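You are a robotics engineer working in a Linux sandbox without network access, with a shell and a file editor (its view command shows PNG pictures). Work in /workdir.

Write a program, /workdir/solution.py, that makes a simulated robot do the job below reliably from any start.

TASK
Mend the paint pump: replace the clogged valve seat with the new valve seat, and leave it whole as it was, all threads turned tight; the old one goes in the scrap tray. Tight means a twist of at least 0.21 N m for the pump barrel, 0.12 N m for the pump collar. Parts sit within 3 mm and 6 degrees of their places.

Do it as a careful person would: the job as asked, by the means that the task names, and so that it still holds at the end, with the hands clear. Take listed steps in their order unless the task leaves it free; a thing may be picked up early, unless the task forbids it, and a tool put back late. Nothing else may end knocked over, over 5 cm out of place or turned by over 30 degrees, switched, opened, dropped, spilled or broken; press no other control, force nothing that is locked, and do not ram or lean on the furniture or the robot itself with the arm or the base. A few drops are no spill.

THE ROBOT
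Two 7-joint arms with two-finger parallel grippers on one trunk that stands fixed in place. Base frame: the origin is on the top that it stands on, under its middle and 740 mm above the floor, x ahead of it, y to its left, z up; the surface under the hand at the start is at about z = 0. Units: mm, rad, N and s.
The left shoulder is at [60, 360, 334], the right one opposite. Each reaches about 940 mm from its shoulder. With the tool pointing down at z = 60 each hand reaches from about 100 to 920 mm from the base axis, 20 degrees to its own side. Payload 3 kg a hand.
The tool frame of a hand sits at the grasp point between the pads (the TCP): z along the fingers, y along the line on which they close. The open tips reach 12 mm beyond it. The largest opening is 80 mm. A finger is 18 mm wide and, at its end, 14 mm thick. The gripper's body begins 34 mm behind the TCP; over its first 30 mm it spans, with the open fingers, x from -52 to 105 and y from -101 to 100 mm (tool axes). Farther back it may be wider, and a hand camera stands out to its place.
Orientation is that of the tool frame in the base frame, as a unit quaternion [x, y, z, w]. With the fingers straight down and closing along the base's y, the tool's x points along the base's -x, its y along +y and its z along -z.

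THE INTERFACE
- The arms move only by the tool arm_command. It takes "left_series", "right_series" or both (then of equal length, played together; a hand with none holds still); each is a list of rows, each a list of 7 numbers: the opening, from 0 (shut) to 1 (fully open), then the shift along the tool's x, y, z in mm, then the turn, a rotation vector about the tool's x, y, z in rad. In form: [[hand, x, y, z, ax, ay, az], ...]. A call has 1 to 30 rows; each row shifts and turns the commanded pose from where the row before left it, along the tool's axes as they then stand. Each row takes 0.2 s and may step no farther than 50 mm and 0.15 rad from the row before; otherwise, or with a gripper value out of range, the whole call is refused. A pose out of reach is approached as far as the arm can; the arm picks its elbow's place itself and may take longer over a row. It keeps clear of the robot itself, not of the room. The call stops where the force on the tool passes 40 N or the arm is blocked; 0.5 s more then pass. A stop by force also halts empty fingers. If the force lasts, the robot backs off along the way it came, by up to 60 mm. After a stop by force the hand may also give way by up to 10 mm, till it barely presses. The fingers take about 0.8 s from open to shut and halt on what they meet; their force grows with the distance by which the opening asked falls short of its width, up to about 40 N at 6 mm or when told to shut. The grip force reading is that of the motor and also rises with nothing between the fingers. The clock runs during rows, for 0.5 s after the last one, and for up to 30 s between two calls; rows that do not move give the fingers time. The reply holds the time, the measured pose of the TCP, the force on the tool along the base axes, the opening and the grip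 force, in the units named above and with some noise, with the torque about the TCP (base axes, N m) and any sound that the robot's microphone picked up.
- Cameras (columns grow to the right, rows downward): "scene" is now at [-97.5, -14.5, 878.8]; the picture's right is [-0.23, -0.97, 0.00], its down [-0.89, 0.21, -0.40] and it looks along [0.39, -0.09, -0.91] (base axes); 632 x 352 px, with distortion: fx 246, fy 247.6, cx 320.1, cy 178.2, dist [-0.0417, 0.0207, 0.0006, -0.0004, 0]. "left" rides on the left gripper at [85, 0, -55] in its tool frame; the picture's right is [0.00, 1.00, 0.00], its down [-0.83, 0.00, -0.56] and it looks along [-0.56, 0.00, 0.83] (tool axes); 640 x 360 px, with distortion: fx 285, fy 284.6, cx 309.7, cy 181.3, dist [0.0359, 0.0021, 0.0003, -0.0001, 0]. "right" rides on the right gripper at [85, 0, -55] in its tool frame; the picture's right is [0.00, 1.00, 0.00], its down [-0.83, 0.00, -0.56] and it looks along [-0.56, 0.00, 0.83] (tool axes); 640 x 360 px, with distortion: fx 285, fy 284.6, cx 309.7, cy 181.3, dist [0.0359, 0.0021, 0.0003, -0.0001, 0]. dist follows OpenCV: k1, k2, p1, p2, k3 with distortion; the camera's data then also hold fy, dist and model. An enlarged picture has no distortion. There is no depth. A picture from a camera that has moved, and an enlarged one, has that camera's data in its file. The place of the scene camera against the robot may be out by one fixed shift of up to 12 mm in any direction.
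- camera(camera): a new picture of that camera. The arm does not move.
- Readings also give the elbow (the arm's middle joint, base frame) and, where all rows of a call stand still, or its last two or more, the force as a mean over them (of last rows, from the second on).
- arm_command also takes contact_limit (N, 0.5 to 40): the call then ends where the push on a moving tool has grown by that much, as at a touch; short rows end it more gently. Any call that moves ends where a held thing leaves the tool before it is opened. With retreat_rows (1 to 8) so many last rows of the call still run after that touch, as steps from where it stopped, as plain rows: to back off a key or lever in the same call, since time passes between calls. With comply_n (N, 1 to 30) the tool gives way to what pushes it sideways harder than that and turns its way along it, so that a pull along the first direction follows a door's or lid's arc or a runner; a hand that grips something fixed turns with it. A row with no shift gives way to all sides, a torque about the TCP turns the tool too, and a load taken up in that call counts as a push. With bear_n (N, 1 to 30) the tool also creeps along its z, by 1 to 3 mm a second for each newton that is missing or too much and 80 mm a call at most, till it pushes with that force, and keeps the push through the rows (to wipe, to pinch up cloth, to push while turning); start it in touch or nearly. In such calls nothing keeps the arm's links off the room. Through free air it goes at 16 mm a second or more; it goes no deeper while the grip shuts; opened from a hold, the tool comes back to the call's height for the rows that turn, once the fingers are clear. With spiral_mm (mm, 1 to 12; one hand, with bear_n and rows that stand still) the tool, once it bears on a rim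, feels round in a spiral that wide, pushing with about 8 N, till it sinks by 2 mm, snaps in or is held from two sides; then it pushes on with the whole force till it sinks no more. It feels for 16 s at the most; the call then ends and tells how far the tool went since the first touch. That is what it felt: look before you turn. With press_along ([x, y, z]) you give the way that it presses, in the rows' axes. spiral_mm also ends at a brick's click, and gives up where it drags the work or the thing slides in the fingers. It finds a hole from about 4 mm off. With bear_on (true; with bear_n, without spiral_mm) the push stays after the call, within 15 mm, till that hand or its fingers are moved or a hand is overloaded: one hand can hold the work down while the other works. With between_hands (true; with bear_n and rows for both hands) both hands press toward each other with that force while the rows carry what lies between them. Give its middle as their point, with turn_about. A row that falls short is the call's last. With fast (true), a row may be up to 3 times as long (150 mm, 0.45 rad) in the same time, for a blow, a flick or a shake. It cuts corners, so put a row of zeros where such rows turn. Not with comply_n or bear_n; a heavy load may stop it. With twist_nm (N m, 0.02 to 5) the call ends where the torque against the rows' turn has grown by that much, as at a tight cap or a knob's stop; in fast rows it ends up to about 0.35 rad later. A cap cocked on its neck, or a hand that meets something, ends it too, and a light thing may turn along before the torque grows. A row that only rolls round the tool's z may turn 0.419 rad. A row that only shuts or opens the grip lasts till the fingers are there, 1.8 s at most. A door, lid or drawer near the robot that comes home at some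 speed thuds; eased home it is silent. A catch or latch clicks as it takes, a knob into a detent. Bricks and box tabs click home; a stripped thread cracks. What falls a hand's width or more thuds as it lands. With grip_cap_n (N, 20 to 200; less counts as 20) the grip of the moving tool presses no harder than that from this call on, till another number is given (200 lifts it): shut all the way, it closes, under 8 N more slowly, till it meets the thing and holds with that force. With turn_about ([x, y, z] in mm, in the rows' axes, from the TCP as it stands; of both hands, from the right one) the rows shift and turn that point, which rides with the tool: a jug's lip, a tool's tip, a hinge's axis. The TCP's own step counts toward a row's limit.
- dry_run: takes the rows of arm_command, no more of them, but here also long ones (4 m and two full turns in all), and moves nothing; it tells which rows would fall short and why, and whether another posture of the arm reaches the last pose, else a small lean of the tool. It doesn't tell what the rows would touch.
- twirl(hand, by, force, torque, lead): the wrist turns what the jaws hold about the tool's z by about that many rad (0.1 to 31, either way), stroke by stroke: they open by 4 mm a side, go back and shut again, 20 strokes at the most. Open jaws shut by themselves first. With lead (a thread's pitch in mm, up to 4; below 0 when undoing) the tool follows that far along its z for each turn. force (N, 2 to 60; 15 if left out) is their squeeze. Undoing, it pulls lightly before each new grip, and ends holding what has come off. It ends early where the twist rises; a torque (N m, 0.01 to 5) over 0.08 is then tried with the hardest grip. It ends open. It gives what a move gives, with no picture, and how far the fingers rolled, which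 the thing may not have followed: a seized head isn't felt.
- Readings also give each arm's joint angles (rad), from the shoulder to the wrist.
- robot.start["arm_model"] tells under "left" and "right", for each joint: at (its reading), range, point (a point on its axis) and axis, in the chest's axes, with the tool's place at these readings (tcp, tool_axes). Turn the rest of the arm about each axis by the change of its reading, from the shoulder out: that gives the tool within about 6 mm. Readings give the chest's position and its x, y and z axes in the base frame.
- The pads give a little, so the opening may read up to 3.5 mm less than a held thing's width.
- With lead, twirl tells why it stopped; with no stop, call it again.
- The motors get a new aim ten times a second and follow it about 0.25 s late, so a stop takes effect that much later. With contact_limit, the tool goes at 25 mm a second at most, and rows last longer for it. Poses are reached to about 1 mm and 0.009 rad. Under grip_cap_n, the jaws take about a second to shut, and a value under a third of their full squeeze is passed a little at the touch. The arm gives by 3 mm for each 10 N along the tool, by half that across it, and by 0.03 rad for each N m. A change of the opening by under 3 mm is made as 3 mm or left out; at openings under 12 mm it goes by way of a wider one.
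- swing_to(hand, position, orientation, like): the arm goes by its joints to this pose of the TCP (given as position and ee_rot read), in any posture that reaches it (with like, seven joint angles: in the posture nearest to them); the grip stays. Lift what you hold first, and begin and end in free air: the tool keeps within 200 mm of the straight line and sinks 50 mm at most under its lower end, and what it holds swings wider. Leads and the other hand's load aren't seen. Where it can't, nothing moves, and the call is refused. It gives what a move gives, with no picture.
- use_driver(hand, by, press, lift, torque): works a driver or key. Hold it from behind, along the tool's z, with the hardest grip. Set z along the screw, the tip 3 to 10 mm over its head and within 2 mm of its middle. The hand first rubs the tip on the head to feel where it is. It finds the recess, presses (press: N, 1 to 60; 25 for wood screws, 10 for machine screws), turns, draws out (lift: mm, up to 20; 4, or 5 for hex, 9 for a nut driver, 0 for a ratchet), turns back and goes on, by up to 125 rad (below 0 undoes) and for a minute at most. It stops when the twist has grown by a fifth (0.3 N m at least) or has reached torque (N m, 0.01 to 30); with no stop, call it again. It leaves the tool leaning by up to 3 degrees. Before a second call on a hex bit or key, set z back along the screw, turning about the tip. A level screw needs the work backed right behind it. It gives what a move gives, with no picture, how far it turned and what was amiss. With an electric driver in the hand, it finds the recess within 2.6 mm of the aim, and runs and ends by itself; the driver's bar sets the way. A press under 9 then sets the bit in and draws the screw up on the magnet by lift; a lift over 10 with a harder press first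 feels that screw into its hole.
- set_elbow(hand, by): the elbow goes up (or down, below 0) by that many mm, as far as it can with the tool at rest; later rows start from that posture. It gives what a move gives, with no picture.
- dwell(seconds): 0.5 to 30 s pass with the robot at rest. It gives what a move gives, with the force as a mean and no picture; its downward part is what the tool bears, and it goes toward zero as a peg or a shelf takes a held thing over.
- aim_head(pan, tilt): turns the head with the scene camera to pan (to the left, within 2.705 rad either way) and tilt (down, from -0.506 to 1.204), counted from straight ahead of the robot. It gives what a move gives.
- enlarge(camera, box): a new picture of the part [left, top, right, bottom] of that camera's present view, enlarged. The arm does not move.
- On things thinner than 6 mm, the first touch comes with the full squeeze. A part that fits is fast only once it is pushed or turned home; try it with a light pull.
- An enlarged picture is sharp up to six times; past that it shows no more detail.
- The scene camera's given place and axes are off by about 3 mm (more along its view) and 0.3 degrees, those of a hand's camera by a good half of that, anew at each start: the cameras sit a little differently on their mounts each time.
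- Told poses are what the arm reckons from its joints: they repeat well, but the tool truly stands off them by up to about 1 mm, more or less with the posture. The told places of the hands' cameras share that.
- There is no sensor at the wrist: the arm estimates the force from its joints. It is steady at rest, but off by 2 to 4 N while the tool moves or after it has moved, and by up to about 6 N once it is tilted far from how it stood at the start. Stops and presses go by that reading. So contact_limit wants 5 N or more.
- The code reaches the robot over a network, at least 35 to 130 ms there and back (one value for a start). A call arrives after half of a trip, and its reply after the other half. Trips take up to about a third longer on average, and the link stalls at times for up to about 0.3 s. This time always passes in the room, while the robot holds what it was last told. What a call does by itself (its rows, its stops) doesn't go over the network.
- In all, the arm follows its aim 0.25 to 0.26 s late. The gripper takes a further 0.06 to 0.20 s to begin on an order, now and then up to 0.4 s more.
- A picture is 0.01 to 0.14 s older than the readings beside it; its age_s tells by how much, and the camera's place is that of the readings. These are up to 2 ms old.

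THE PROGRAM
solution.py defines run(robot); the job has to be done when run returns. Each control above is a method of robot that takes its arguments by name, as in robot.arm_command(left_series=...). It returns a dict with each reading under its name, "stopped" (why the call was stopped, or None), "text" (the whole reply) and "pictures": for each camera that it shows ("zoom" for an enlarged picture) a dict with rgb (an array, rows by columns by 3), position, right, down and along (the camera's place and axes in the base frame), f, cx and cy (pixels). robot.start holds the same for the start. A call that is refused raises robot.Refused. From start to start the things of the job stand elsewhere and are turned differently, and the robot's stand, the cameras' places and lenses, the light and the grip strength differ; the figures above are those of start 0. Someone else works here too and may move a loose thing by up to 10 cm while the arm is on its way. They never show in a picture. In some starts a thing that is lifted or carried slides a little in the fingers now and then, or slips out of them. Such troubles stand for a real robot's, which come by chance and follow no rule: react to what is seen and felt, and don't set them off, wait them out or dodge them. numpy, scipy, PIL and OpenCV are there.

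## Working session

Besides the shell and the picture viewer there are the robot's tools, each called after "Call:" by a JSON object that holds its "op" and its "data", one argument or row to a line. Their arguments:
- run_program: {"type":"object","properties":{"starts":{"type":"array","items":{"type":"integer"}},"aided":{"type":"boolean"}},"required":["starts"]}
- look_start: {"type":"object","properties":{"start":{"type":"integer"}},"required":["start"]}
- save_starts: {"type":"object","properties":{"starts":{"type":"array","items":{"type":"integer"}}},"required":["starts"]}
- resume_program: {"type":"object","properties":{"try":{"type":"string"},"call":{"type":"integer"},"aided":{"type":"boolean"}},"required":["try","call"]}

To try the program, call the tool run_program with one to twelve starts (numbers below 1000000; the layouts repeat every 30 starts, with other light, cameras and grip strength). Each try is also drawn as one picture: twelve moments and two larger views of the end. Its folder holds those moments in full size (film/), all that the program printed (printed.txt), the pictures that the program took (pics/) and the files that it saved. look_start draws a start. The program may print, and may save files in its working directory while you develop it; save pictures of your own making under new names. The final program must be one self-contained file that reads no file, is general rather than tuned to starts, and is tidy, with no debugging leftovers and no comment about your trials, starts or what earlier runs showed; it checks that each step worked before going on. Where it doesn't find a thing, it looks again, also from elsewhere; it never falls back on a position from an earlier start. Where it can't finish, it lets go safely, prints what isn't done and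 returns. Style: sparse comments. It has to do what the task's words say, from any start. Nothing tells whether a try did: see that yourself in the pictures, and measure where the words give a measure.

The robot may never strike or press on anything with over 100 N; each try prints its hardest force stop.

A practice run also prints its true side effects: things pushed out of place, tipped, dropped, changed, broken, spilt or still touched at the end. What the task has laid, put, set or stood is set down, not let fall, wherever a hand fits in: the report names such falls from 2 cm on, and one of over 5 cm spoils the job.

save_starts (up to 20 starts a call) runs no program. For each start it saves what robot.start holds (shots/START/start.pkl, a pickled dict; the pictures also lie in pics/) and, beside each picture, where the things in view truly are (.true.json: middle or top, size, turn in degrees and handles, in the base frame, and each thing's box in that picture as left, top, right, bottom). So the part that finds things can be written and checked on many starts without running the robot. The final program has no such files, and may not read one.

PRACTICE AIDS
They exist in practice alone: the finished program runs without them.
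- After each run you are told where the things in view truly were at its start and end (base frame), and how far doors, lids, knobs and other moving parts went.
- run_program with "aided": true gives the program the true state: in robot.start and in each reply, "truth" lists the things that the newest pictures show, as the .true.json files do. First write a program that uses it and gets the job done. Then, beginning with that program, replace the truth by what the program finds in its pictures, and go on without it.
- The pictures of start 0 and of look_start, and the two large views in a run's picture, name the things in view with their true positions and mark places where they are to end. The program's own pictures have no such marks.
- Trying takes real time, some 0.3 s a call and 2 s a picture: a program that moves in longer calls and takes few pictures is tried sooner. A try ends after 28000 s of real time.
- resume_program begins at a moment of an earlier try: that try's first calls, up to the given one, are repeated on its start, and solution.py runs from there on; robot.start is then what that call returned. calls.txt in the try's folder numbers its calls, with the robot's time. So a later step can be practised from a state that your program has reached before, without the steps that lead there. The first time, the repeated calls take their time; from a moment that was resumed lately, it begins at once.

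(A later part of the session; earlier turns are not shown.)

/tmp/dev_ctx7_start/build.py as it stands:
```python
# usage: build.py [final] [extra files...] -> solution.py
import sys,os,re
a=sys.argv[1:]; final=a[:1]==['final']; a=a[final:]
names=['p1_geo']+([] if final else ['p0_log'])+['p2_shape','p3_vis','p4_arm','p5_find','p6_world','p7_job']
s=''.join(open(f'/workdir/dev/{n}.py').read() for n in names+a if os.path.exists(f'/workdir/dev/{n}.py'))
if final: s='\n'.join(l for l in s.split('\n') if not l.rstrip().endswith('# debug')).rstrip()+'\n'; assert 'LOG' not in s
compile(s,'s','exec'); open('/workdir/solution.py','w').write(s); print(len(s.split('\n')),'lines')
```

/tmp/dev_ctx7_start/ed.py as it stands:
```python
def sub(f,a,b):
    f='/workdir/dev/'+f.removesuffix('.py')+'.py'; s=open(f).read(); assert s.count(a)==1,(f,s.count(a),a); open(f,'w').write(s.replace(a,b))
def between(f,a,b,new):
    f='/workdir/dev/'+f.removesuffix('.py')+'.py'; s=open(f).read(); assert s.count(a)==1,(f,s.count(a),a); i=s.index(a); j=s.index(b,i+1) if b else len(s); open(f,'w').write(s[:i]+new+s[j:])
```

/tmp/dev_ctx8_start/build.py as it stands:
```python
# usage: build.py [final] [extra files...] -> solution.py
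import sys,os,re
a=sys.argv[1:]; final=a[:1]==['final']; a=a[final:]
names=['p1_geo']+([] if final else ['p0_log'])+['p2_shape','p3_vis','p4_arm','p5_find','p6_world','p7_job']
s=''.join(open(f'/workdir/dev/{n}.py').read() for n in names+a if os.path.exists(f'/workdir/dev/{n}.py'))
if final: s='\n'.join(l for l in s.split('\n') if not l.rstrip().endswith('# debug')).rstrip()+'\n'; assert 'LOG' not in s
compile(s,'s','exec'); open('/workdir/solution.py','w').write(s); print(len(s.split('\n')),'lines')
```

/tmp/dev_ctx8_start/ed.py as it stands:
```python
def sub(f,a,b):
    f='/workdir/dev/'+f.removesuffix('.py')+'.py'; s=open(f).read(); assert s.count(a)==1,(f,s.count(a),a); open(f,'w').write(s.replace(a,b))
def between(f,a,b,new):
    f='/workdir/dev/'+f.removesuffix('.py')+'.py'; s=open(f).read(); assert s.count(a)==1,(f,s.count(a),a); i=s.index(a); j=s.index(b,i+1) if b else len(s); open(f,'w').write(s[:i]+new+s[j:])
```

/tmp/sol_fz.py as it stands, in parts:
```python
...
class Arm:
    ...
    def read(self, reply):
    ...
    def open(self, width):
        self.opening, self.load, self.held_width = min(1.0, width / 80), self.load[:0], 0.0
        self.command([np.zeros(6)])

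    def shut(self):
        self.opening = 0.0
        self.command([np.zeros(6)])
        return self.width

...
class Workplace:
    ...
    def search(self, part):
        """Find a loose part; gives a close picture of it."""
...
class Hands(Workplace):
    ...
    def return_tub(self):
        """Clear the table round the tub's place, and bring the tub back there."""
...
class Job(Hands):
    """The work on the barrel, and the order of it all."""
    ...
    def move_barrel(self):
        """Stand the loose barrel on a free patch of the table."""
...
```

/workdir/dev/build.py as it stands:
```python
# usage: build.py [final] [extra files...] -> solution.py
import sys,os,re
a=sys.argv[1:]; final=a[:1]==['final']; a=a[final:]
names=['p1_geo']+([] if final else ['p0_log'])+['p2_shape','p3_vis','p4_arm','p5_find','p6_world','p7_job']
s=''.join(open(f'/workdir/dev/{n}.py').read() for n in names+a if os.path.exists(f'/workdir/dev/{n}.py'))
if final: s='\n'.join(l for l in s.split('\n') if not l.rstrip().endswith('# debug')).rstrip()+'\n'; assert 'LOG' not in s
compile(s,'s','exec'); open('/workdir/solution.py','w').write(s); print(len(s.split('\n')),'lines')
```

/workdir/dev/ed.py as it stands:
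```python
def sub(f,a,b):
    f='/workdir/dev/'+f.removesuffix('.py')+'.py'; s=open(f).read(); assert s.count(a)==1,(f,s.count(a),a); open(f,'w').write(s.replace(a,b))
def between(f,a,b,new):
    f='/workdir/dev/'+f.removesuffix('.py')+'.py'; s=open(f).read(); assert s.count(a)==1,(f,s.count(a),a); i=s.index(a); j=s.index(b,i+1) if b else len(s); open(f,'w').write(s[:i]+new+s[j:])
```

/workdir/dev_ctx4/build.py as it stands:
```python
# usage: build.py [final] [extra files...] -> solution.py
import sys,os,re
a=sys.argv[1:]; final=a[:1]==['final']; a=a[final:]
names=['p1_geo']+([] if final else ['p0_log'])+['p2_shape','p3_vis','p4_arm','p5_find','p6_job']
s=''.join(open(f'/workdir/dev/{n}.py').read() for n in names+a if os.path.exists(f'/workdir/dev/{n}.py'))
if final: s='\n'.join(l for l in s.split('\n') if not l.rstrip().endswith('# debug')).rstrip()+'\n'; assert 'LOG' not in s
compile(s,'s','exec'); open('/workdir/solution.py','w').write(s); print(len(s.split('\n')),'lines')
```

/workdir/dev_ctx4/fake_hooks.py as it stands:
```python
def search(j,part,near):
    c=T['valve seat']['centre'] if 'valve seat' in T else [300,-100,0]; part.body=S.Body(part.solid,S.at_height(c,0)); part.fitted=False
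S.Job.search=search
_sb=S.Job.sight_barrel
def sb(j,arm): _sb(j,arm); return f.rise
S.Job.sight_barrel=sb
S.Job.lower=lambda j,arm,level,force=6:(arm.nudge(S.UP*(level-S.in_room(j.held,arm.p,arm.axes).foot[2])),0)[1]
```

```bash
cd /workdir && cat dev/p6_world.py
```

```text
SIDES = np.arange(24) * TAU / 24


class Part:
    """A part of the pump, with its foot at `level` when fitted.

    It is held by the stretch `band` of its height, where it is `width` wide. It can rest at the `tilts`,
    and shows its `colour` on the stretch `mark`.
    """

    def __init__(self, name, solid, level, band, width, tilts, colour=None, mark=None):
        self.name, self.solid, self.level, self.band, self.width = name, solid, level, band, width
        self.tilts, self.colour, self.mark = np.radians(tilts), colour, mark or (0, solid.height)
        self.body, self.fitted, self.last_seen = None, True, np.zeros(3)

    def forget(self):
        if self.body:
            self.last_seen = self.body.foot
        self.body, self.fitted = None, False

    def likeness(self, view, body):
        score = view.match(body)[0]
        if self.colour:
            across = disc(0.7 * self.solid.radius, 2) @ body.axes.T
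            inner = np.vstack([body.at(h) + across for h in np.linspace(*self.mark, 5)])
            own, other = view.mask(self.colour), view.mask(*set(PAINTS) - {self.colour})
            score *= np.clip(view.sample(own - other, inner).mean() / 0.4, 0, 1)
        return max(score, 0)

    def credit(self, view, body):
        """A sterner score, for a pose that is only a guess."""
        score = np.sqrt(self.likeness(view, body) * view.sharpness(body))
        if not self.colour:
            score *= 1 - view.sample(view.mask(*PAINTS), (body.skin() + body.middle()) / 2).mean()
        return score * min(view.sees(body.skin(), body.solid).mean() / 0.8, 1)

    def guesses(self, view, point, radius, leaning=False):
        """Scores and resting poses with the mark near a point of the ground, the best first."""
        step, pivot, tries, found = np.clip(radius / 10, 1, 2.5), np.mean(self.mark), [], []
        shifts, spread = disc(radius, step), [1.5, 1.5, 0.15 if leaning else 1e-4, 0.15, 0.4]
        view.blockers = [b for b in view.blockers if b is not self.body]
        for tilt in np.arange(0.25, self.tilts.max(), 0.25) if leaning else self.tilts:
            solid, rolls = (COIL, (0.5, 1.6, 2.6)) if self.solid is SPRING and tilt > 0.9 else (self.solid, (0,))
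            headings = np.arange(0, TAU, min(0.26, 9 / solid.height)) if np.sin(tilt) > 0.1 else (0,)
            for angles in product([tilt], headings, rolls):
                scores = view.match(resting(solid, pivot, point, *angles), shifts, 0.4 * step)
                tries.append((scores.max() + (len(headings) == 1), solid, shifts[scores.argmax()], angles))
        for _, solid, shift, angles in best_first(tries)[:12 if self.colour else 28]:
            def posed(x):
                return resting(solid, pivot, point + shift + [*x[:2], 0], *(angles + x[2:]))

            body = posed(fit(lambda x: [(view, posed(x))], spread, (step, step, 0.7, 0.45, 0.35)))
            found.append((self.credit(view, body), body))
        LOG('   identify', self.name, point, [(round(np.degrees(lean(b.axes))), round(s, 2)) for s, b in best_first(found)[:4]])  # debug
        return best_first(found)

    def cross_check(self, views, guess):
        """Scores for a pose from the first picture: as it is, and free to lie on something else."""
        level, leaning = place(views[1], guess, 2.5)[0], np.abs(self.tilts - lean(guess.axes)).min() > 0.01
        yield (self.credit(views[0], guess) + self.credit(views[1], level)) / 2 - 0.04 * leaning, level
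        shifts = np.arange(-12, 30, 0.7)[:, None] * unit(views[0].eye - guess.middle())
        guess = guess.moved(shifts[views[1].match(guess, shifts, 0.5).argmax()])

        def posed(x):
            return guess.moved(x[:3], x[3:], self.solid.height / 2)

        body = posed(fit(lambda x: [(v, posed(x)) for v in views], [1.5] * 3 + [0.15] * 3, (2, 1.5, 1, 0.7, 0.5, 0.35)))
        if body.skin()[:, 2].min() > -2:
            yield np.mean([self.credit(view, body) for view in views]) - 0.04, body


class Workplace:
    """Where things are, and the ways to find that out."""

    def __init__(self, robot):
        self.robot = robot
        self.arms = [Arm(robot, name) for name in ('left', 'right')]
        self.scene = Camera(robot, 'scene')
        self.tub, self.tub_place, self.tray, self.leaflet, self.bare = None, None, None, [], None
        self.bounds, self.tub_aside = [MAST, TABLE], False
        self.painted, self.yaw, self.nozzle, self.first_nozzle = None, 0.0, None, None
        self.old = Part('old seat', SEAT, 136, (12.3, 19), 18, (0, 58, 90, 112, 180), BROWN)
        self.new = Part('new seat', SEAT, 136, (12.3, 19), 18, (0, 58, 90, 112, 180), YELLOW)
        self.poppet = Part('poppet', POPPET, 150, (7.3, 16), 15, (0, 90, 180))
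        self.cage = Part('cage', CAGE, 147, (13.8, 25.5), 25, (0, 90, 180), BLUE)
        self.spring = Part('spring', SPRING, 174, (12, 29), 20, (0, 90))
        self.barrel = Part('barrel', BARREL, BOSS, (56, 78), 38, (0, 90), TEAL, (104, 132))
        self.head = Part('head', HEAD, 256, (5, 23), 36, (0,))
        self.parts = [self.barrel, self.head, self.old, self.new, self.cage, self.spring, self.poppet]
        self.new.fitted = False

    def home(self, part):
        return Body(part.solid, self.tub.at(part.level))

    def fit_in(self, *parts):
        for part in parts:
            part.body, part.fitted = self.home(part), True

    def set_tub(self, foot):
        before, self.tub = self.tub, Body(TUB, foot)
        for part in self.parts:
            if part.fitted:
                self.fit_in(part)
            elif part.body and part.body.foot[2] > LID - 5:
                part.body = part.body.moved(foot - before.foot)

    def set_loose_barrel(self, body):
        self.barrel.body, self.head.body = body, Body(HEAD, body.at(SUNK), body.axes)

    def stack_top(self):
        return max([NECK] + [p.level + p.solid.height for p in self.parts if p.fitted])

    def ground(self, point):
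        """The point of the neck, the lid, the tray or the table under a point."""
        out = norm((point - self.tub.foot)[:2])
        if out < 79:
            return at_height(point, LID if out > 16 else self.stack_top())
        return at_height(point, TRAY_FLOOR * self.in_tray(at_height(point, 10)))

    def in_tray(self, point):
        return bool(self.tray) and tray_slab(*self.tray).gap(point) < -2

    def spout(self):
        if self.head.body and self.head.body.upright() and self.nozzle is not None:
            return [Slab([(0, 60), (-5, 5), (6, 24)], self.head.body.foot, turn(UP * self.nozzle))]
        return []

    def things(self, *but):
        things = [Body(BASE, arm.base) for arm in self.arms] + STAND + self.leaflet
        things += [part.body for part in self.parts if part.body and part not in but]
        if self.tub:
            things += [self.tub, Body(POT, self.tub.foot)]
        if self.tray:
            things += [tray_slab(*self.tray, (x, y, (0, 28))) for x, y in (
                ((-65, 65), (47, 50)), ((-65, 65), (-50, -47)), ((62, 65), (-50, 50)), ((-65, -62), (-50, 50)))]
        return things if self.head in but else things + self.spout()

    def obstacles(self, arm, *but):
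        """What is in an arm's way while the other one rests."""
        return self.things(*but) + self.bounds + [a.at_rest for a in self.arms if a is not arm]

    def withdraw(self, *arms):
        """Bring arms to rest, and their elbows back up if they have strayed."""
        for arm in arms:
            if norm(arm.p - arm.rest[:3]) > 20:
                others = [a.bulk(a.joints) for a in self.arms if a is not arm]
                if not arm.travel(arm.rest, self.things() + self.bounds + others):
                    if arm.nudge(UP * max(450 - arm.p[2], 1), 10, contact_limit=15):
                        raise Failed(f'the {arm.name} arm finds no way back')
                    arm.swing_to_rest()
                elif not -1 < arm.joints[2] < 0.1:
                    with suppress(self.robot.Refused):
                        arm.swing_to_rest()

    def reach(self, arm, pose):
        """Go to a pose if there is a clear way."""
        self.withdraw(*(a for a in self.arms if a is not arm))
        there = arm.travel(pose, self.obstacles(arm))
        if not there and abs(arm.joints[2]) > 1:
            self.withdraw(arm)
            return arm.travel(pose, self.obstacles(arm))
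        return there

    def travel(self, arm, pose):
        if not self.reach(arm, pose):
            raise Failed(f'the {arm.name} arm finds no clear way')

    def look(self, arm, point, radius):
        """A picture by an arm's camera, or by the scene camera if there is no arm."""
        view = arm.look(point, radius) if arm else self.scene.enlarge(point, radius)
        view.blockers += self.things()
        return view

    def overview(self):
        return self.look(None, np.array([330.0, 0, 0]), 480)

    def vantage(self, point, distances, *but, unlike=None):
        """Bring a hand camera to where it has a free view of a point; gives that arm, or None."""
        things, target, options = self.things(*but), point + disc(12, 6), []
        for arm, distance, side, tilt in product(self.arms, distances, SIDES[::2], (0, 0.3)):
            axes, lens = tool_down(side, tilt), arm.camera.frame
            eye = point - axes @ lens.axes[:, 2] * distance
            pose = pose_at(eye - axes @ lens.eye, side, tilt)
            hidden = np.any([thing.hides(target, eye) for thing in things], 0).mean()
            effort = norm(pose[:3] - arm.p) / 200 + abs(wrap(side - arm.pose[3])) / 2
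            alike = unlike is not None and unit(eye - point) @ unit(unlike - point) > 0.8
            options.append((-30 * hidden - 12 * alike - distance / 25 - 8 * tilt - effort, arm, pose))
        for _, arm, pose in best_first(options):
            if arm.room([pose], arm.hull(80), self.obstacles(arm)) > 25 and self.reach(arm, pose):
                return arm
        return None

    def inspect(self, point, radius, *but, unlike=None):
        arm = self.vantage(point, np.array([150, 220, 320, 420]) + radius, *but, unlike=unlike)
        return self.look(arm, point, radius)

    def survey(self):
        """Find the pump, and measure the cameras against it."""
        whole = TUB.carrying(BARREL, BOSS).carrying(HEAD, self.head.level)
        close = self.spot_tub(whole)
        seen = self.tub.foot
        views = [view for arm in self.arms for view in self.calibrate(arm, whole)]
        self.tub_place = self.tub.foot
        shift = self.scene.mount + np.r_[(self.tub.foot - seen) @ close.told_axes, 0, 0, 0]
        self.scene.mount = shift + fit(lambda x: [(close.remount(shift + x), Body(whole, self.tub.foot))],
                                       [4, 4, 8, 0.003, 0.003, 0.003], (3, 2, 1.5, 1, 1))
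        self.scene.set_white([close.remount(self.scene.mount)], self.tub)
        self.nozzle = self.first_nozzle = nozzle_heading(views, self.head.body)
        LOG('scene mount', self.scene.mount, 'nozzle', self.nozzle)  # debug
        if self.nozzle is None:
            raise Failed('the nozzle is not in sight')
        for view in views:
            view.blockers += self.things()
        self.painted = sum(lid_paint(view, self.tub) for view in views) > 0
        self.new.last_seen = self.tub.foot

    def spot_tub(self, solid):
        """Find the tub with the scene camera; gives a close picture of it."""
        self.withdraw(*self.arms)
        for pan, tilt in ((0, 1.1), (0.5, 1.0), (-0.5, 1.0), (0, 0.8)):
            self.robot.aim_head(pan=pan, tilt=tilt)
            self.scene.take_frame()
            LOG.tag = 'wide'  # debug
            foot = find_tub(self.overview())
            if foot is not None:
                close = self.scene.enlarge(foot + UP * 170, 120)
                before = self.tub
                self.set_tub(place(close, Body(solid, foot), 20)[0].foot)
                if before is None or norm(self.tub.foot - before.foot) > 20 and not self.tub_aside:
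                    self.tub_place = self.tub.foot
                if before is None:
                    # The arms keep out of the room behind the work.
                    self.bounds.append(Slab([(400, 2000), (-2000, 2000), (0, 2000)], self.tub.foot))
                return close
        raise Failed('the tub is not in sight')

    def calibrate(self, arm, whole):
        """Fit the camera's seat on its mount to pictures of the pump from all round."""
        middle = bearing(self.tub.foot - arm.base) - np.sign(arm.lines[0][2]) * arm.limits[6].mean()
        views = []
        for turned, back, height, tilt in ((-2.3, 0, 325, 0), (-0.8, -40, 370, 0), (0.8, 0, 325, 0.5), (2.3, 0, 325, 0)):
            side = middle + turned
            if self.reach(arm, pose_at(self.tub.at(height) + back * toward(side), side, tilt)):
                LOG.tag = 'cal'  # debug
                views.append(arm.look(self.tub.at(200), 85))
        if len(views) < 2:
            raise Failed(f'the {arm.name} hand cannot look at the pump')
        pump = Body(whole, np.mean([place(view, Body(whole, self.tub.foot), 25)[0].foot for view in views], 0))
        x = fit(lambda x: [(view.remount(x[:6]), pump.moved([*x[6:], 0])) for view in views],
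                [2, 2, 3, 0.004, 0.004, 0.004, 3, 3], (4, 3, 2, 1.2, 0.8, 0.5, 0.5))
        pump = pump.moved([*x[6:], 0])
        LOG('cal', arm.name, x[:3], 1000 * x[3:6], pump.foot, np.array([v.remount(x[:6]).match(pump)[0] for v in views]))  # debug
        if min(view.remount(x[:6]).match(pump)[0] for view in views) < 0.35:
            raise Failed('the pump does not look as it should')
        arm.camera.mount = x[:6]
        self.set_tub(pump.foot)
        arm.camera.set_white(views, self.tub)
        arm.centre_fingers()
        return views

    def find_furniture(self):
        self.withdraw(*self.arms)
        self.tray, self.leaflet = None, []
        LOG.tag = 'wide'  # debug
        self.bare = self.overview()
        leaflet = find_leaflet(self.bare)
        self.leaflet = leaflet_slabs(*leaflet) if leaflet else []
        self.tray = next(filter(None, (find_tray(view) for _, view in self.lookouts(self.tub.foot))), None)
        LOG('leaflet', leaflet, 'tray', self.tray)  # debug
        if self.tray is None:
            raise Failed('the scrap tray is not in sight')

    def sight_tub(self, view, radius=5):
        tub, score = place(view, self.tub, radius)
        LOG('   tub', tub.foot[:2], round(score, 2), LOG.truth('paint tub'))  # debug
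        if score < 0.4:
            raise Failed('the tub is not where it was')
        self.set_tub(tub.foot)

    def sight_yaw(self, view):
        """How far the tub has turned since it was last seen."""
        yaw = lid_turn(self.painted, lid_paint(view, self.tub))
        if yaw is None:
            raise Failed('the paint on the lid is not in sight')
        change, self.yaw = wrap(yaw - self.yaw), yaw
        return change

    def sight_nozzle(self):
        """How far the head is turned from the way it pointed on the tub."""
        self.nozzle = None
        LOG.tag = 'nozzle'  # debug
        arm = self.vantage(self.tub.at(240), (230, 270), *self.parts)
        view = self.look(arm, self.tub.at(215), 95)
        self.sight_tub(view, 8)
        head, score = on_axis(view, self.head.body, np.arange(-3, 3.1, 0.5), 1.0)
        self.nozzle = nozzle_heading([view], head)
        if self.nozzle is None or score < 0.35:
            raise Failed('the head is not as it should be')
        view.blockers += self.spout()
        self.sight_yaw(view)
        LOG('   nozzle', np.degrees([self.nozzle, self.yaw, self.first_nozzle]), head.foot - self.tub.foot, round(score, 2), LOG.truth('pump head'))  # debug
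        return wrap(self.nozzle - self.yaw - self.first_nozzle)

    def lookouts(self, near):
        """Pictures of more and more of the ground, from `near` outward, each with the arm that took it."""
        def covered(view, points):
            return np.all([view.sees(points + way) for way in 9 * ring(4)], 0)

        self.withdraw(*self.arms)
        whole = self.overview()
        yield None, whole
        spots = np.array([self.ground(p) + UP * 12 for p in grid((-140, 760, 20), (-650, 700, 20), (0, 1))])
        spots = spots[np.min([thing.gap(spots) for thing in self.things()], 0) > 9]
        for _ in range(30):
            if not len(spots):
                return
            point = spots[np.linalg.norm(spots - self.ground(near), axis=1).argmin()]
            arm = None if covered(whole, point[None]) else self.vantage(point, (270, 350))
            if arm is None:
                self.withdraw(*self.arms)
            LOG.tag = 'lookout'  # debug
            view = self.look(arm, point, 125)
            yield arm, view
            spots = spots[~covered(view, spots) & (np.linalg.norm(spots - point, axis=1) > 35)]

    def patches(self, view, part):
        """Points of the ground where the picture has a patch that might be the part, the likeliest first."""
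        size = 2 * part.solid.radius * view.scale(view.on_level(view.size / 2, 0))
        hint = view.blots(part.colour, size) if part.colour else view.clutter(size)
        peaks = np.argwhere((hint > 0.15) & (hint >= cv2.dilate(hint, np.ones((int(size) + 1,) * 2))))
        for row, column in sorted(peaks, key=lambda p: -hint[tuple(p)]):
            for level, height in product((self.stack_top(), LID, 0), (115, 20) if part is self.barrel else (10,)):
                point = view.on_level((column, row), level + height)
                ground = self.ground(point)
                if (abs(ground[2] - level) < 9 and -150 < point[0] < 760 and abs(point[1]) < 700
                        and view.sees(point + disc(6, 3)).mean() > 0.6):
                    self.hint = hint[row, column]  # debug
                    yield ground

    def search(self, part):
        """Find a loose part; gives a close picture of it."""
        size, tried = 20 + part.solid.height, []
        for arm, view in self.lookouts(part.last_seen):
            found = []
            for point in islice((p for p in self.patches(view, part) if all(norm(p - t) > 18 for t in tried)), 6):
                LOG.tag = 'search ' + part.name  # debug
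                found.append(part.guesses(self.look(arm, point + UP * size / 4, size), point, size / 3.5)[0])
                if found[-1][0] > 0.6:
                    break
            for score, part.body in best_first(found)[:2]:
                if score > 0.3:
                    tried.append(self.ground(part.body.at(np.mean(part.mark))))
                    close = self.examine(part, tried[-1], 0.8 * size)
                    if close:
                        return close
            part.body = None
        raise Failed(f'the {part.name} is not to be found')

    def examine(self, part, point, radius):
        """Settle a guessed pose by a close picture, or by two if one leaves doubt; gives the last, or None."""
        LOG.tag = 'inspect ' + part.name  # debug
        views = [self.inspect(part.body.middle(), radius, part)]
        found = part.guesses(views[0], point, 15)
        if 0.2 < found[0][0] < 0.6:
            found = found[:10] + part.guesses(views[0], point, 15, leaning=True)[:4]
            part.body = best_first(found)[0][1]
            views.append(self.inspect(part.body.middle(), radius, part, unlike=views[0].eye))
            views[1].blockers.remove(part.body)
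            found = best_first(chain(*(part.cross_check(views, guess) for _, guess in found)))
        score, part.body = found[0]
        LOG('found' if score > 0.33 else 'not it', part.name, part.body.middle(), [(round(np.degrees(lean(b.axes))), round(s, 2)) for s, b in found[:5]], LOG.part(part))  # debug
        return views[-1] if score > 0.33 else None

    def sight_parked(self, view):
        body, score = place(view, self.barrel.body, 24)
        LOG('   parked', body.foot, round(score, 2), LOG.truth('pump barrel', 'pump head'))  # debug
        if score < (0.5 if body.upright() else 0.35):
            self.barrel.forget()
            self.head.forget()
            raise Failed('the barrel is not where it was')
        self.set_loose_barrel(body)
        if body.upright():
            self.nozzle = nozzle_heading([view], self.head.body) or self.nozzle
            LOG('   nozzle', self.nozzle and np.degrees(self.nozzle))  # debug

    def sight_stack(self, view, parts):
        """Look, from the top down, whether these parts are in their places on the tub's neck."""
        covered = False
        for part in reversed(parts):
            view.blockers = [b for b in view.blockers if getattr(b, 'solid', None) is not part.solid]
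            if not covered:
                body, _ = on_axis(view, self.home(part), np.arange(0, 16, 0.5), 0.8)
                score, sunk = part.likeness(view, body), norm((body.foot - self.home(part).foot) * [1, 1, 0.65]) < 3
                LOG('   stack', part.name, body.foot - self.home(part).foot, np.degrees(lean(body.axes)).round(), round(score, 2), LOG.part(part))  # debug
                part.body, part.fitted = Body(part.solid, body.foot), sunk
                if score < 0.45:
                    part.forget()
                else:
                    view.blockers.append(part.body)
                covered = part.fitted and part is not self.spring

    def take_stock(self):
        """Look afresh at what is on the tub's neck."""
        self.withdraw(*self.arms)
        if self.barrel.body is None or self.barrel.fitted:
            view = self.scene.enlarge(self.tub.at(190), 90)
            _, score = on_axis(view, self.home(self.barrel), np.arange(0, 12, 0.5), 1.0)
            LOG('   barrel on the tub', score)  # debug
            if score > 0.4:
                self.fit_in(self.barrel, self.head)
                self.sight_nozzle()
            else:
                self.barrel.forget()
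                self.head.forget()
                self.nozzle = None
                self.sight_parked(self.search(self.barrel))
        if not self.barrel.fitted:
            LOG.tag = 'stock'  # debug
            view = self.inspect(self.tub.at(165), 55, *(p for p in self.parts if p.fitted))
            self.sight_tub(view, 8)
            seat = self.old if self.old.fitted or self.old.body is None else self.new
            stack = [p for p in (seat, self.poppet, self.cage, self.spring) if p.fitted or p.body is None]
            self.sight_stack(view, stack)

    def find_lost(self):
        for part in self.parts:
            if part is self.spring and part.body is None and self.cage.body.upright():
                LOG.tag = 'spring on cage'  # debug
                body = Body(SPRING, self.cage.body.at(part.level - self.cage.level))
                body, score = place(self.inspect(body.middle(), 40, self.cage), body, 2.5)
                part.body = body if score > 0.45 else None
                LOG('   spring on the cage', score)  # debug
            if part.body is None:
                self.search(part)

    def lid_spots(self):
        others = [p.body.middle() for p in self.parts if p.body and not p.fitted]
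        gaps = [(min([90, *(norm(s - o) for o in others)]), s) for s in self.tub.at(LID) + 54 * ring(8)]
        return [(0.05 * gap, spot) for gap, spot in gaps if gap > 45]

    def bare_spots(self, margin):
        """Patches of table with nothing near them, the handiest first."""
        spots = grid((140, 640, 30), (-420, 481, 30), (0.0, 1))
        things = self.things() + [Body(POT, self.tub_place)]
        spots = spots[np.min([thing.gap(spots + UP * 15) for thing in things], 0) > margin]
        wanted = np.array([self.tray[0], *(p.body.foot for p in self.parts[2:] if p.body and p.body.foot[2] < 60)])
        crowding = np.maximum(260 - np.linalg.norm(spots[:, None] - wanted, axis=2).min(1), 0)
        colour = np.median(self.bare.sample(self.bare.rgb, disc(200, 15) + self.tub.foot), 0)
        for spot in spots[np.argsort(np.linalg.norm(spots - self.tub.foot, axis=1) + 2 * crowding)]:
            patch = spot + disc(50, 10)
            tone = np.log((self.bare.sample(self.bare.rgb, patch) + 5) / (colour + 5))
            if np.mean((np.ptp(tone, axis=1) < 0.12) & (np.abs(tone[:, 1]) < 0.3) & self.bare.sees(patch + UP)) > 0.9:
                yield spot

    def table_spots(self):
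        return [(0.0, spot) for spot in islice(self.bare_spots(130), 0, 16, 4)]
```

```bash
cd /workdir && cat dev/x30.py dev/lg.sh dev/lf.sh; cat /tmp/fz_lie.txt
```

```text
# practice only: lets parts fall, to exercise the recovery
class Inject:
    P_SMALL, P_SWING, P_PUMP, MOST = 0.45, 0.3, 0.0, 3
    def __init__(s, robot):
        s.rng = np.random.default_rng(int(abs(sum(robot.start['left_position']) + sum(robot.start['right_position'])) * 10) + 1)
        s.left, s.kind, s.count, s.swings = None, None, 0, 0

def run(robot):
    job, inj = Job(robot), Inject(robot)
    lift, command = Job.lift, Arm.command
    def lift2(j, arm, parts, way):
        inj.left, u = None, inj.rng.uniform()
        if parts[0] is j.barrel:
            inj.kind = 'drop' if u < inj.P_PUMP and inj.count < inj.MOST else 'swing' if u > 1 - inj.P_SWING and not inj.swings else None
        else:
            inj.kind = 'drop' if u < inj.P_SMALL and inj.count < inj.MOST and parts[0].name not in inj.__dict__ else None
        if inj.kind: inj.left = int(inj.rng.integers(5, 24)); inj.name = parts[0].name
        lift(j, arm, parts, way)
    def command2(arm, rows, **options):
        if inj.left is not None and job.hand is arm and arm.held_width:
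            if options: inj.left = None
            elif inj.left >= len(rows) - 1: inj.left = max(inj.left - len(rows), 0)
            else:
                k, inj.left = inj.left, None
                wide = (arm.width + (14 if inj.kind == 'drop' else 4.2)) / 80
                rows = list(rows[:k + 3]) + [np.zeros(6)] * max(0, k + 3 - len(rows)) if inj.kind == 'drop' else rows
                series = [[wide if k <= i < k + (3 if inj.kind == 'drop' else 2) else 0.0, *map(float, r)] for i, r in enumerate(rows)][:30]
                arm.read(arm.robot.arm_command(**{arm.name + '_series': series}))
                LOG('INJECT', inj.kind, inj.name, arm.p.round())
                if inj.kind == 'drop': inj.count += 1; inj.__dict__[inj.name] = 1
                else: inj.swings += 1
                rows = [np.zeros(6)]
        return command(arm, rows, **options)
    Job.lift, Arm.command = lift2, command2
    def stop(j):
        print('barrel set on; stopping here'); raise SystemExit
    Job.tighten = stop
    with suppress(SystemExit):
        job.run()
    print([' '.join(l.split()[1:])[:60] for l in open('log.txt') if 'INJECT' in l or 'TROUBLE' in l])
#!/bin/bash
# lg.sh run [from-pattern] [lines]  (no arm steps)
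grep -v " \. [lr] n=" /workdir/runs/$1/log.txt | grep -v " shot " | sed 's/np.float64//g; s/  */ /g; s/pump //g; s/paint //g; s/\.0\b//g' | sed -n "/${2:-.}/,\$p" | head -${3:-400} | cut -c1-${W:-170}
#!/bin/bash
# lf.sh run t0 t1 (all lines in a time span)
awk -v a=$2 -v b=$3 '$1+0>=a && $1+0<=b' /workdir/runs/$1/log.txt | sed 's/np.float64//g; s/  */ /g; s/pump //g; s/paint //g; s/\.0\b//g' | cut -c1-${W:-190}
200 L0 [ 74. 172.] h-170 ok cpu 3 barrel l [10 0] parking [375 143 124] [60 90] barrel l [85 65] parking [350 270 0] [60 65]
201 L1 [104. 149.] h-146 ok cpu 3 barrel l [-146 0] barrel l [180 -25] parking [290 210 0] [50 65]
202 L2 [-70. 150.] h-112 ERR File "/workdir/dev/fuzzp.py", line 33, in one | if k: j.withdraw(*j.arms); j.empty_hand(); j.find_lost() | File "/tmp/sol_fz.py", line 1308, in find_lost | if part is self.spring and part.body is None and self.cage.body.upright(): | AttributeError: 'NoneType' object has no attribute 'upright' cpu 2 cag r [0 0 0]
203 L3 [-80. 120.] h-137 ERR File "/workdir/dev/fuzzp.py", line 33, in one | if k: j.withdraw(*j.arms); j.empty_hand(); j.find_lost() | File "/tmp/sol_fz.py", line 1308, in find_lost | if part is self.spring and part.body is None and self.cage.body.upright(): | AttributeError: 'NoneType' object has no attribute 'upright' cpu 2 cag l [0 0 0]
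```

```bash
cd /workdir && cat dev/fuzzp.py; cat dev/fake_hooks.py; cat /tmp/fz_lie.txt | cut -c1-260
```

```text
"""pump fuzz: swing | lie  seed0 n"""
import sys; sys.path.insert(0,'/workdir/dev')
from fuzz import *
def one(a):
    mode,seed=a; rng=np.random.default_rng(seed); n=seed%20
    os.makedirs(f'/tmp/fuzz/{seed}',exist_ok=True); os.chdir(f'/tmp/fuzz/{seed}'); t=time.time()
    f,j=setup(n,rng); j.fit_in(j.new,j.poppet,j.cage,j.spring); open('log.txt','w').close()
    def shut(arm):
        arm.opening=0.0; f.w[arm.name]=38; arm.command([np.zeros(6)]); return 38
    S.Arm.shut=shut; S.Job.sight_pump=lambda j:S.Body(S.PUMP,j.held.foot,j.held.axes)
    def search(j,part):
        b=f.seen[part]; j.set_loose_barrel(b if b.upright() else S.resting(S.BARREL,118,j.ground(b.at(118)),np.pi/2,S.bearing(b.axes[:,2]),0)); j.withdraw(*j.arms)
        class V: pass
        return None
    S.Job.search=search
    def sp(j,v): j.set_loose_barrel(j.barrel.body)
    S.Job.sight_parked=sp
    head=f'{seed} L{n}'; out=''
    try:
        if mode=='swing':
            j.take_barrel([j.wrench]); arm=j.hand; j.travel(arm,S.carry_pose(j.held,j.tub.at(228),j.last))
            j.held=S.Body(S.BARREL,np.array([-72.,0,-1]),np.array([[0,0,1.],[0,1,0],[-1,0,0]])); j.cap=j.held.at(S.CAP)
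            arm.load=S.Body(S.PUMP,j.held.foot,j.held.axes).skin(); head+=f' t{np.degrees(S.upright_tilt(j.held)):.0f}'
            j.park(); j.move_barrel(); out='ok'
        else:
            j.barrel.body=j.head.body=None
            while True:
                p=j.tub.foot+rng.uniform(90,260)*S.toward(rng.uniform(-.6,2.6)); b=S.resting(S.BARREL,60,p,np.pi/2,rng.uniform(0,6.3),0)
                if min(o.gap(S.Body(S.PUMP,b.foot,b.axes).skin()).min() for o in j.things())>3: break
            j.set_loose_barrel(b); head+=f' {(p-j.tub.foot)[:2].round()} h{np.degrees(S.bearing(b.axes[:,2])):.0f}'
            for k in range(3):
                try:
                    if k: j.withdraw(*j.arms); j.empty_hand(); j.find_lost()
                    j.move_barrel(); out+='ok'; break
                except S.Failed as e: out+='('+str(e)[-22:]+') '
            else: out='FAIL '+out
    except S.Failed as e: out='FAIL '+str(e)
    except Exception as e: out='ERR '+' | '.join(l.strip() for l in traceback.format_exc().split('\n')[-8:] if l.strip() and not set(l.strip())<=set('~^'))[-300:]
    return f"{head} {out} cpu {time.time()-t:.0f} "+' '.join(' '.join(l[12:].split()).replace('.','') for l in open('log.txt') if 'PLAN' in l)
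if __name__=='__main__':
    m,s0,n=sys.argv[1],int(sys.argv[2]),int(sys.argv[3])
    with Pool(2,maxtasksperchild=1) as P:
        for o in P.imap(one,[(m,s) for s in range(s0,s0+n)]): print(o,flush=True)
def search(j,part):
    c=T['valve seat']['centre'] if 'valve seat' in T else [88,-7,0]; part.body=S.Body(part.solid,S.at_height(c,0)); part.fitted=False
    j.inspect(part.body.middle(),32,part)
S.Job.search=search
S.on_axis=lambda v,b,r,p:(b.moved(S.UP*(f.rise if b.solid is S.BARREL else 0)),.8)
S.lid_turn=lambda a,b:f.yaw
S.Job.lower=lambda j,level,past,force:(j.hand.nudge(S.UP*(level-j.load().foot[2])),0)[1]
S.Job.bare_spots0=S.Workplace.bare_spots
class Bare:
    rgb=None
    def sample(s,im,p): return np.full((len(p),3),100.)
    def sees(s,p): return np.ones(len(p),bool)
def bs(j,m): j.bare=Bare(); return j.bare_spots0(m)
S.Job.bare_spots=bs
_m=S.View.mask
S.View.mask=lambda v,*c:np.ones(v.rgb.shape[:2],np.float32) if c==(S.RED,) else _m(v,*c)
S.Arm.centre_fingers=lambda a:None
S.nozzle_heading=lambda v,h:getattr(f.job,'nozzle',None) or -np.pi/2+f.yaw+(0.1 if f.job.tight and not hasattr(f,'once') and not setattr(f,'once',1) else 0)
200 L0 [ 74. 172.] h-170 ok cpu 3 barrel l [10 0] parking [375 143 124] [60 90] barrel l [85 65] parking [350 270 0] [60 65]
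201 L1 [104. 149.] h-146 ok cpu 3 barrel l [-146 0] barrel l [180 -25] parking [290 210 0] [50 65]
202 L2 [-70. 150.] h-112 ERR File "/workdir/dev/fuzzp.py", line 33, in one | if k: j.withdraw(*j.arms); j.empty_hand(); j.find_lost() | File "/tmp/sol_fz.py", line 1308, in find_lost | if part is self.spring and part.body is None and self.cage.body.upright(): 
203 L3 [-80. 120.] h-137 ERR File "/workdir/dev/fuzzp.py", line 33, in one | if k: j.withdraw(*j.arms); j.empty_hand(); j.find_lost() | File "/tmp/sol_fz.py", line 1308, in find_lost | if part is self.spring and part.body is None and self.cage.body.upright(): 
204 L4 [ 43. 224.] h81 ok cpu 2 barrel l [261 -25] parking [350 300 0] [60 65]
205 L5 [-58. 115.] h69 ERR File "/workdir/dev/fuzzp.py", line 33, in one | if k: j.withdraw(*j.arms); j.empty_hand(); j.find_lost() | File "/tmp/sol_fz.py", line 1308, in find_lost | if part is self.spring and part.body is None and self.cage.body.upright(): | 
206 L6 [ 38. 233.] h-46 ok cpu 2 barrel l [134 -25] parking [350 300 0] [60 65]
207 L7 [-106.  138.] h-152 ERR File "/workdir/dev/fuzzp.py", line 33, in one | if k: j.withdraw(*j.arms); j.empty_hand(); j.find_lost() | File "/tmp/sol_fz.py", line 1308, in find_lost | if part is self.spring and part.body is None and self.cage.body.upright()
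208 L8 [-87. 232.] h-54 FAIL ( be stood on the table) ( be stood on the table) ( be stood on the table)  cpu 2 
```

```bash
cd /workdir && pkill -f fuzzp.py; cat dev/fuzz.py; grep -n "def shut\|def arm_command" -A14 dev/fake.py | head -70
```

```text
"""Planner fuzz: one loose part at a random place/pose -> insert. usage: fuzz.py mode seed0 n   (mode: up | any)"""
import sys,os,time,traceback,numpy as np
sys.path.insert(0,'/workdir/dev')
import fake; from fake import S,Fake
from multiprocessing import Pool
def setup(n,rng):
    f=Fake(n); T=f.T; S.LOG.shot=lambda *a:None
    S.fit=lambda scene,spread,r=0:np.zeros(len(spread))
    S.View.match=lambda v,b,shifts=np.zeros((1,3)),slack=0:.8-.001*np.linalg.norm(shifts,axis=1)-.01*abs(np.sin(S.lean(b.axes)))
    S.Part.likeness=lambda p,v,b:.8
    exec(open('/workdir/dev/fake_hooks.py').read(),dict(S=S,f=f,T=T,np=np))
    S.place=lambda v,b,r:(b.moved([*rng.normal(0,.4,2),0]) if b.solid is not S.TUB else b,.8)
    j=f.job=S.Job(f); j.withdraw(*j.arms) if 0 else 0
    j.set_tub(S.at_height((T.get('paint tub') or T['pump barrel'])['centre'],0)); j.tub_place=j.tub.foot
    j.bounds.append(S.Slab([(400,2000),(-2000,2000),(0,2000)],j.tub.foot))
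    hl=np.radians(T['leaflet']['yaw']+90); j.leaflet=S.leaflet_slabs(S.at_height(T['leaflet']['centre'],0)-96.5*S.toward(hl),hl)
    tr=T.get('pump scrap') or T['scrap tray']; j.tray=(S.at_height(tr.get('centre') or tr['top'],0),np.radians(tr['yaw']))
    j.nozzle=j.first_nozzle=-np.pi/2
    j.withdraw(*j.arms)
    j.new.body=S.Body(S.SEAT,S.at_height(T['valve seat']['centre'] if 'valve seat' in T else [88,-7,0],0))
    j.plan_strokes(); foot,_=j.parking(j.wrench); j.barrel.fitted=j.head.fitted=False; j.set_loose_barrel(S.Body(S.BARREL,foot))
    for p in j.parts[2:]: p.fitted=False
    a=rng.uniform(0,6.3); j.cage.body=S.Body(S.CAGE,j.tub.at(124)+54*S.toward(a)); j.spring.body=S.Body(S.SPRING,j.cage.body.at(27))
    j.poppet.body=S.Body(S.POPPET,j.tub.at(124)+54*S.toward(a+2.4)); j.old.body=S.Body(S.SEAT,S.at_height(j.tray[0],4))
    cmd=f.arm_command
    def noisy(**kw):
        for k in kw:
            if k.endswith('_series') and np.abs(np.array(kw[k])[:,1:]).sum()>1e-6 and np.linalg.norm(kw[k][-1][1:4])<48:
                kw[k]=[list(r) for r in kw[k]]; kw[k][-1][1:4]=list(np.array(kw[k][-1][1:4])+rng.normal(0,.35,3))
        return cmd(**kw)
    f.arm_command=noisy
    def shut(arm):
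        arm.opening=0.0; w=38 if arm.width==58 else max(arm.width-14.5,9); f.w[arm.name]=w; arm.command([np.zeros(6)]); return w
    S.Arm.shut=shut
    def lower(j,level,past,force):
        j.hand.nudge(S.UP*(level-j.load().skin()[:,2].min())); return 0
    S.Job.lower=lower
    def rel(j,body,way,_r=S.Job.release):
        p=j.carried[0]; _r(j,body,way); f.last=(p,p.body)
    S.Job.release=rel; f.seen={}
    def forget(p,_f=S.Part.forget):
        if p.body: f.seen[p]=p.body
        _f(p)
    S.Part.forget=forget
    def search(j,part):
        b=f.seen[part]; t=min(part.tilts,key=lambda t:abs(t-S.lean(b.axes))); piv=np.mean(part.mark)
        part.body=S.resting(part.solid,piv,j.ground(b.at(piv)),t,S.bearing(b.axes[:,2]),0); j.withdraw(*j.arms)
    S.Job.search=search; S.Job.sight_pump=lambda j:S.Body(S.PUMP,j.held.foot,j.held.axes)
    return f,j
def one(a):
    mode,seed=a; rng=np.random.default_rng(seed); n=seed%20
    os.makedirs(f'/tmp/fuzz/{seed}',exist_ok=True); os.chdir(f'/tmp/fuzz/{seed}'); open('log.txt','w').close(); t=time.time()
    f,j=setup(n,rng); part=j.new if mode=='up' else [j.new,j.poppet,j.cage,j.spring][seed//5%4]
    for p in (j.new,j.poppet,j.cage,j.spring):
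        if p is part: break
        j.fit_in(p)
    if part is j.cage: j.spring.body=S.Body(S.SPRING,j.cage.body.foot)
    c=j.new.body.foot if mode=='up' else j.tub.foot; part.body=None
    while True:
        p=c+rng.uniform(*{'up':(0,100),'near':(80,125)}.get(mode,(0,260)))*S.toward(rng.uniform(0,6.3))
        p=j.ground(p); r=S.norm((p-j.tub.foot)[:2])
        tilt=rng.choice(part.tilts) if mode!='up' else 0
        b=S.resting(part.solid,np.mean(part.mark),p,tilt,rng.uniform(0,6.3),0)
        if p[0]>40 and min(o.gap(b.skin()+S.UP*.5).min() for o in j.things())>0.2 and (30<r<70 or r>79): break
    part.body=b
    head=f'{seed} L{n} {part.name[:3]} {(p-j.tub.foot)[:2].round()} r{r:.0f} t{np.degrees(tilt):.0f}'
    open('log.txt','w').close()
    try:
        out=''
        for k in range(5):
            try:
                if k: j.withdraw(*j.arms); j.empty_hand(); j.find_lost()
                if j.tub_aside: j.return_tub()
                for p in (j.new,j.poppet,j.cage,j.spring):
                    if not p.fitted: j.insert(p)
                    if p is part: break
                out+='ok'; break
            except S.Failed as e: out+='('+str(e)[-22:]+') '
        else: out='FAIL '+out
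    except Exception as e: out='ERR '+' | '.join(l.strip() for l in traceback.format_exc().split('\n')[-8:] if l.strip() and not set(l.strip())<=set('~^'))[-300:]
    return f"{head} {out} cpu {time.time()-t:.0f} "+' '.join(' '.join(l[12:].split()).replace('.','') for l in open('log.txt') if 'PLAN' in l or 'WHY' in l)
if __name__=='__main__':
    m,s0,n=sys.argv[1],int(sys.argv[2]),int(sys.argv[3])
    with Pool(2,maxtasksperchild=1) as P:
        for o in P.imap(one,[(m,s) for s in range(s0,s0+n)]): print(o,flush=True)
11:    def arm_command(s,**kw):
12-        for side in ('left','right'):
13-          if side+'_series' not in kw: continue
14-          rows=kw[side+'_series']; a=s.A[side]; assert len(rows)<=30
15-          p,R,q=a.p,a.axes,a.joints; s0=a.pose[3]
16-          for w in rows:
17-            assert np.linalg.norm(w[1:4])<=50 and np.linalg.norm(w[4:])<=.15,w
18-            p=p+R@np.array(w[1:4]); R=R@Rot.from_rotvec(w[4:]).as_matrix()
19-            s.r.update({side+'_position':p.tolist(),side+'_ee_rot':Rot.from_matrix(R).as_quat().tolist()}); a.read(s.r)
20-            q2=a.solve(a.pose,q,0)
21-            if q2 is None: print('no ik',side,a.pose)
22-            else: q=q2
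23-            if not w[0] and s.w.get(side)==38 and S.norm((p-s.job.tub.foot)[:2])<8 and p[2]<228: r=s.rise+S.wrap(a.pose[3]-s0)*3/S.TAU; s.yaw+=min(r,0)*S.TAU/3 if not (s.home and r>0) else r*S.TAU/3; s.home|=r<-1e-3; s.rise=0 if s.home else float(np.clip(r,0,9.5))
24-            s0=a.pose[3]
25-          if rows[-1][0]: s.w.pop(side,0)
```

```bash
cd /workdir && python3 - <<'E'
exec(open('dev/ed.py').read())
s=open('dev/fuzzp.py').read()
a=s.index("    def shut(arm):"); b=s.index("    def search(j,part):")
s=s[:a]+"    s0=S.Job.search\n"+s[b:]
s=s.replace("        b=f.seen[part]; j.set_loose","        if part is not j.barrel: return s0(j,part)\n        b=f.seen[part]; j.set_loose")
s=s.replace("                    j.move_barrel(); out+='ok'; break","                    j.move_barrel()\n                    if j.tub_aside: j.return_tub()\n                    out+='ok'; break")
open('dev/fuzzp.py','w').write(s)
E
(SOL=/tmp/sol_fz.py OMP_NUM_THREADS=1 timeout 550 python3 dev/fuzzp.py lie 200 20 > /tmp/fz_lie.txt 2>&1); cut -c1-230 /tmp/fz_lie.txt
```

```text
200 L0 [ 74. 172.] h-170 ok cpu 2 barrel l [10 0] parking [375 143 124] [60 90] barrel l [85 65] parking [350 270 0] [60 65]
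201 L1 [104. 149.] h-146 ok cpu 3 barrel l [-146 0] barrel l [180 -25] parking [290 210 0] [50 65]
202 L2 [-70. 150.] h-112 FAIL ( be stood on the table) ( be stood on the table) ( be stood on the table)  cpu 4 cag r [0 0 0] tub r [ 75 -25]
203 L3 [-80. 120.] h-137 ( be stood on the table) ok cpu 7 cag l [0 0 0] tub l [ 50 -50] barrel r [ 43 -25] parking [ 410 -180 0] [-87 65] tub l [-50 50]
204 L4 [ 43. 224.] h81 ok cpu 2 barrel l [261 -25] parking [350 300 0] [60 65]
205 L5 [-58. 115.] h69 ( be stood on the table) ok cpu 9 cag l [0 0 0] tub l [100 -50] barrel r [249 0] parking [449 -0 124] [-91 90] barrel r [115 65] parking [590 210 0] [-205 65] tub l [-100 50]
206 L6 [ 38. 233.] h-46 ok cpu 3 barrel l [134 -25] parking [350 300 0] [60 65]
207 L7 [-106.  138.] h-152 FAIL ( be stood on the table) ( be stood on the table) ( be stood on the table)  cpu 4 cag l [0 0 0] tub l [ 0 -50]
208 L8 [-87. 232.] h-54 FAIL ( be stood on the table) ( be stood on the table) ( be stood on the table)  cpu 2 
209 L9 [ -5. 189.] h4 ok cpu 2 barrel l [184 -25] parking [500 150 0] [80 65]
210 L10 [154. 137.] h-137 ok cpu 6 barrel r [43 0] barrel l [120 -25] parking [350 150 0] [50 65]
211 L11 [154.  11.] h-128 FAIL ( be stood on the table) ( be stood on the table) ( be stood on the table)  cpu 5 cag l [0 0 0] tub r [-75 25]
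212 L12 [ 82. 113.] h-76 ( be stood on the table) ok cpu 12 cag r [0 0 0] tub r [-50 -75] barrel r [104 -17] barrel l [270 -25] parking [350 300 0] [60 65] tub r [50 75]
213 L13 [161. 134.] h143 ok cpu 2 barrel l [323 -25] parking [410 300 0] [70 65]
214 L14 [-77. 151.] h-12 FAIL ( be stood on the table) ( be stood on the table) ( be stood on the table)  cpu 4 cag r [0 0 0] tub r [ 50 -50]
215 L15 [-111.  152.] h120 ( be stood on the table) ok cpu 7 cag l [0 0 0] tub l [ 50 -50] barrel r [120 -17] barrel l [180 -25] parking [470 210 0] [80 65] tub l [-49 50]
216 L16 [185. 107.] h-145 ok cpu 2 barrel l [35 0] parking [282 138 124] [50 90] barrel l [50 65] parking [410 120 0] [70 65]
217 L17 [-36. 210.] h-123 FAIL ( be stood on the table) ( be stood on the table) ( be stood on the table)  cpu 4 cag r [0 0 0] tub r [ 0 -25]
218 L18 [-72. 178.] h-130 FAIL ( be stood on the table) ( be stood on the table) ( be stood on the table)  cpu 5 cag r [0 0 0] tub r [ 25 -25]
219 L19 [-58. 127.] h-4 ( be stood on the table) ok cpu 5 cag l [0 0 0] tub l [ 50 -75] barrel l [176 -25] parking [500 240 0] [70 65] tub l [-50 75]
```

```bash
cd /workdir && python3 dev/build.py x30
```

```text
2232 lines
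```

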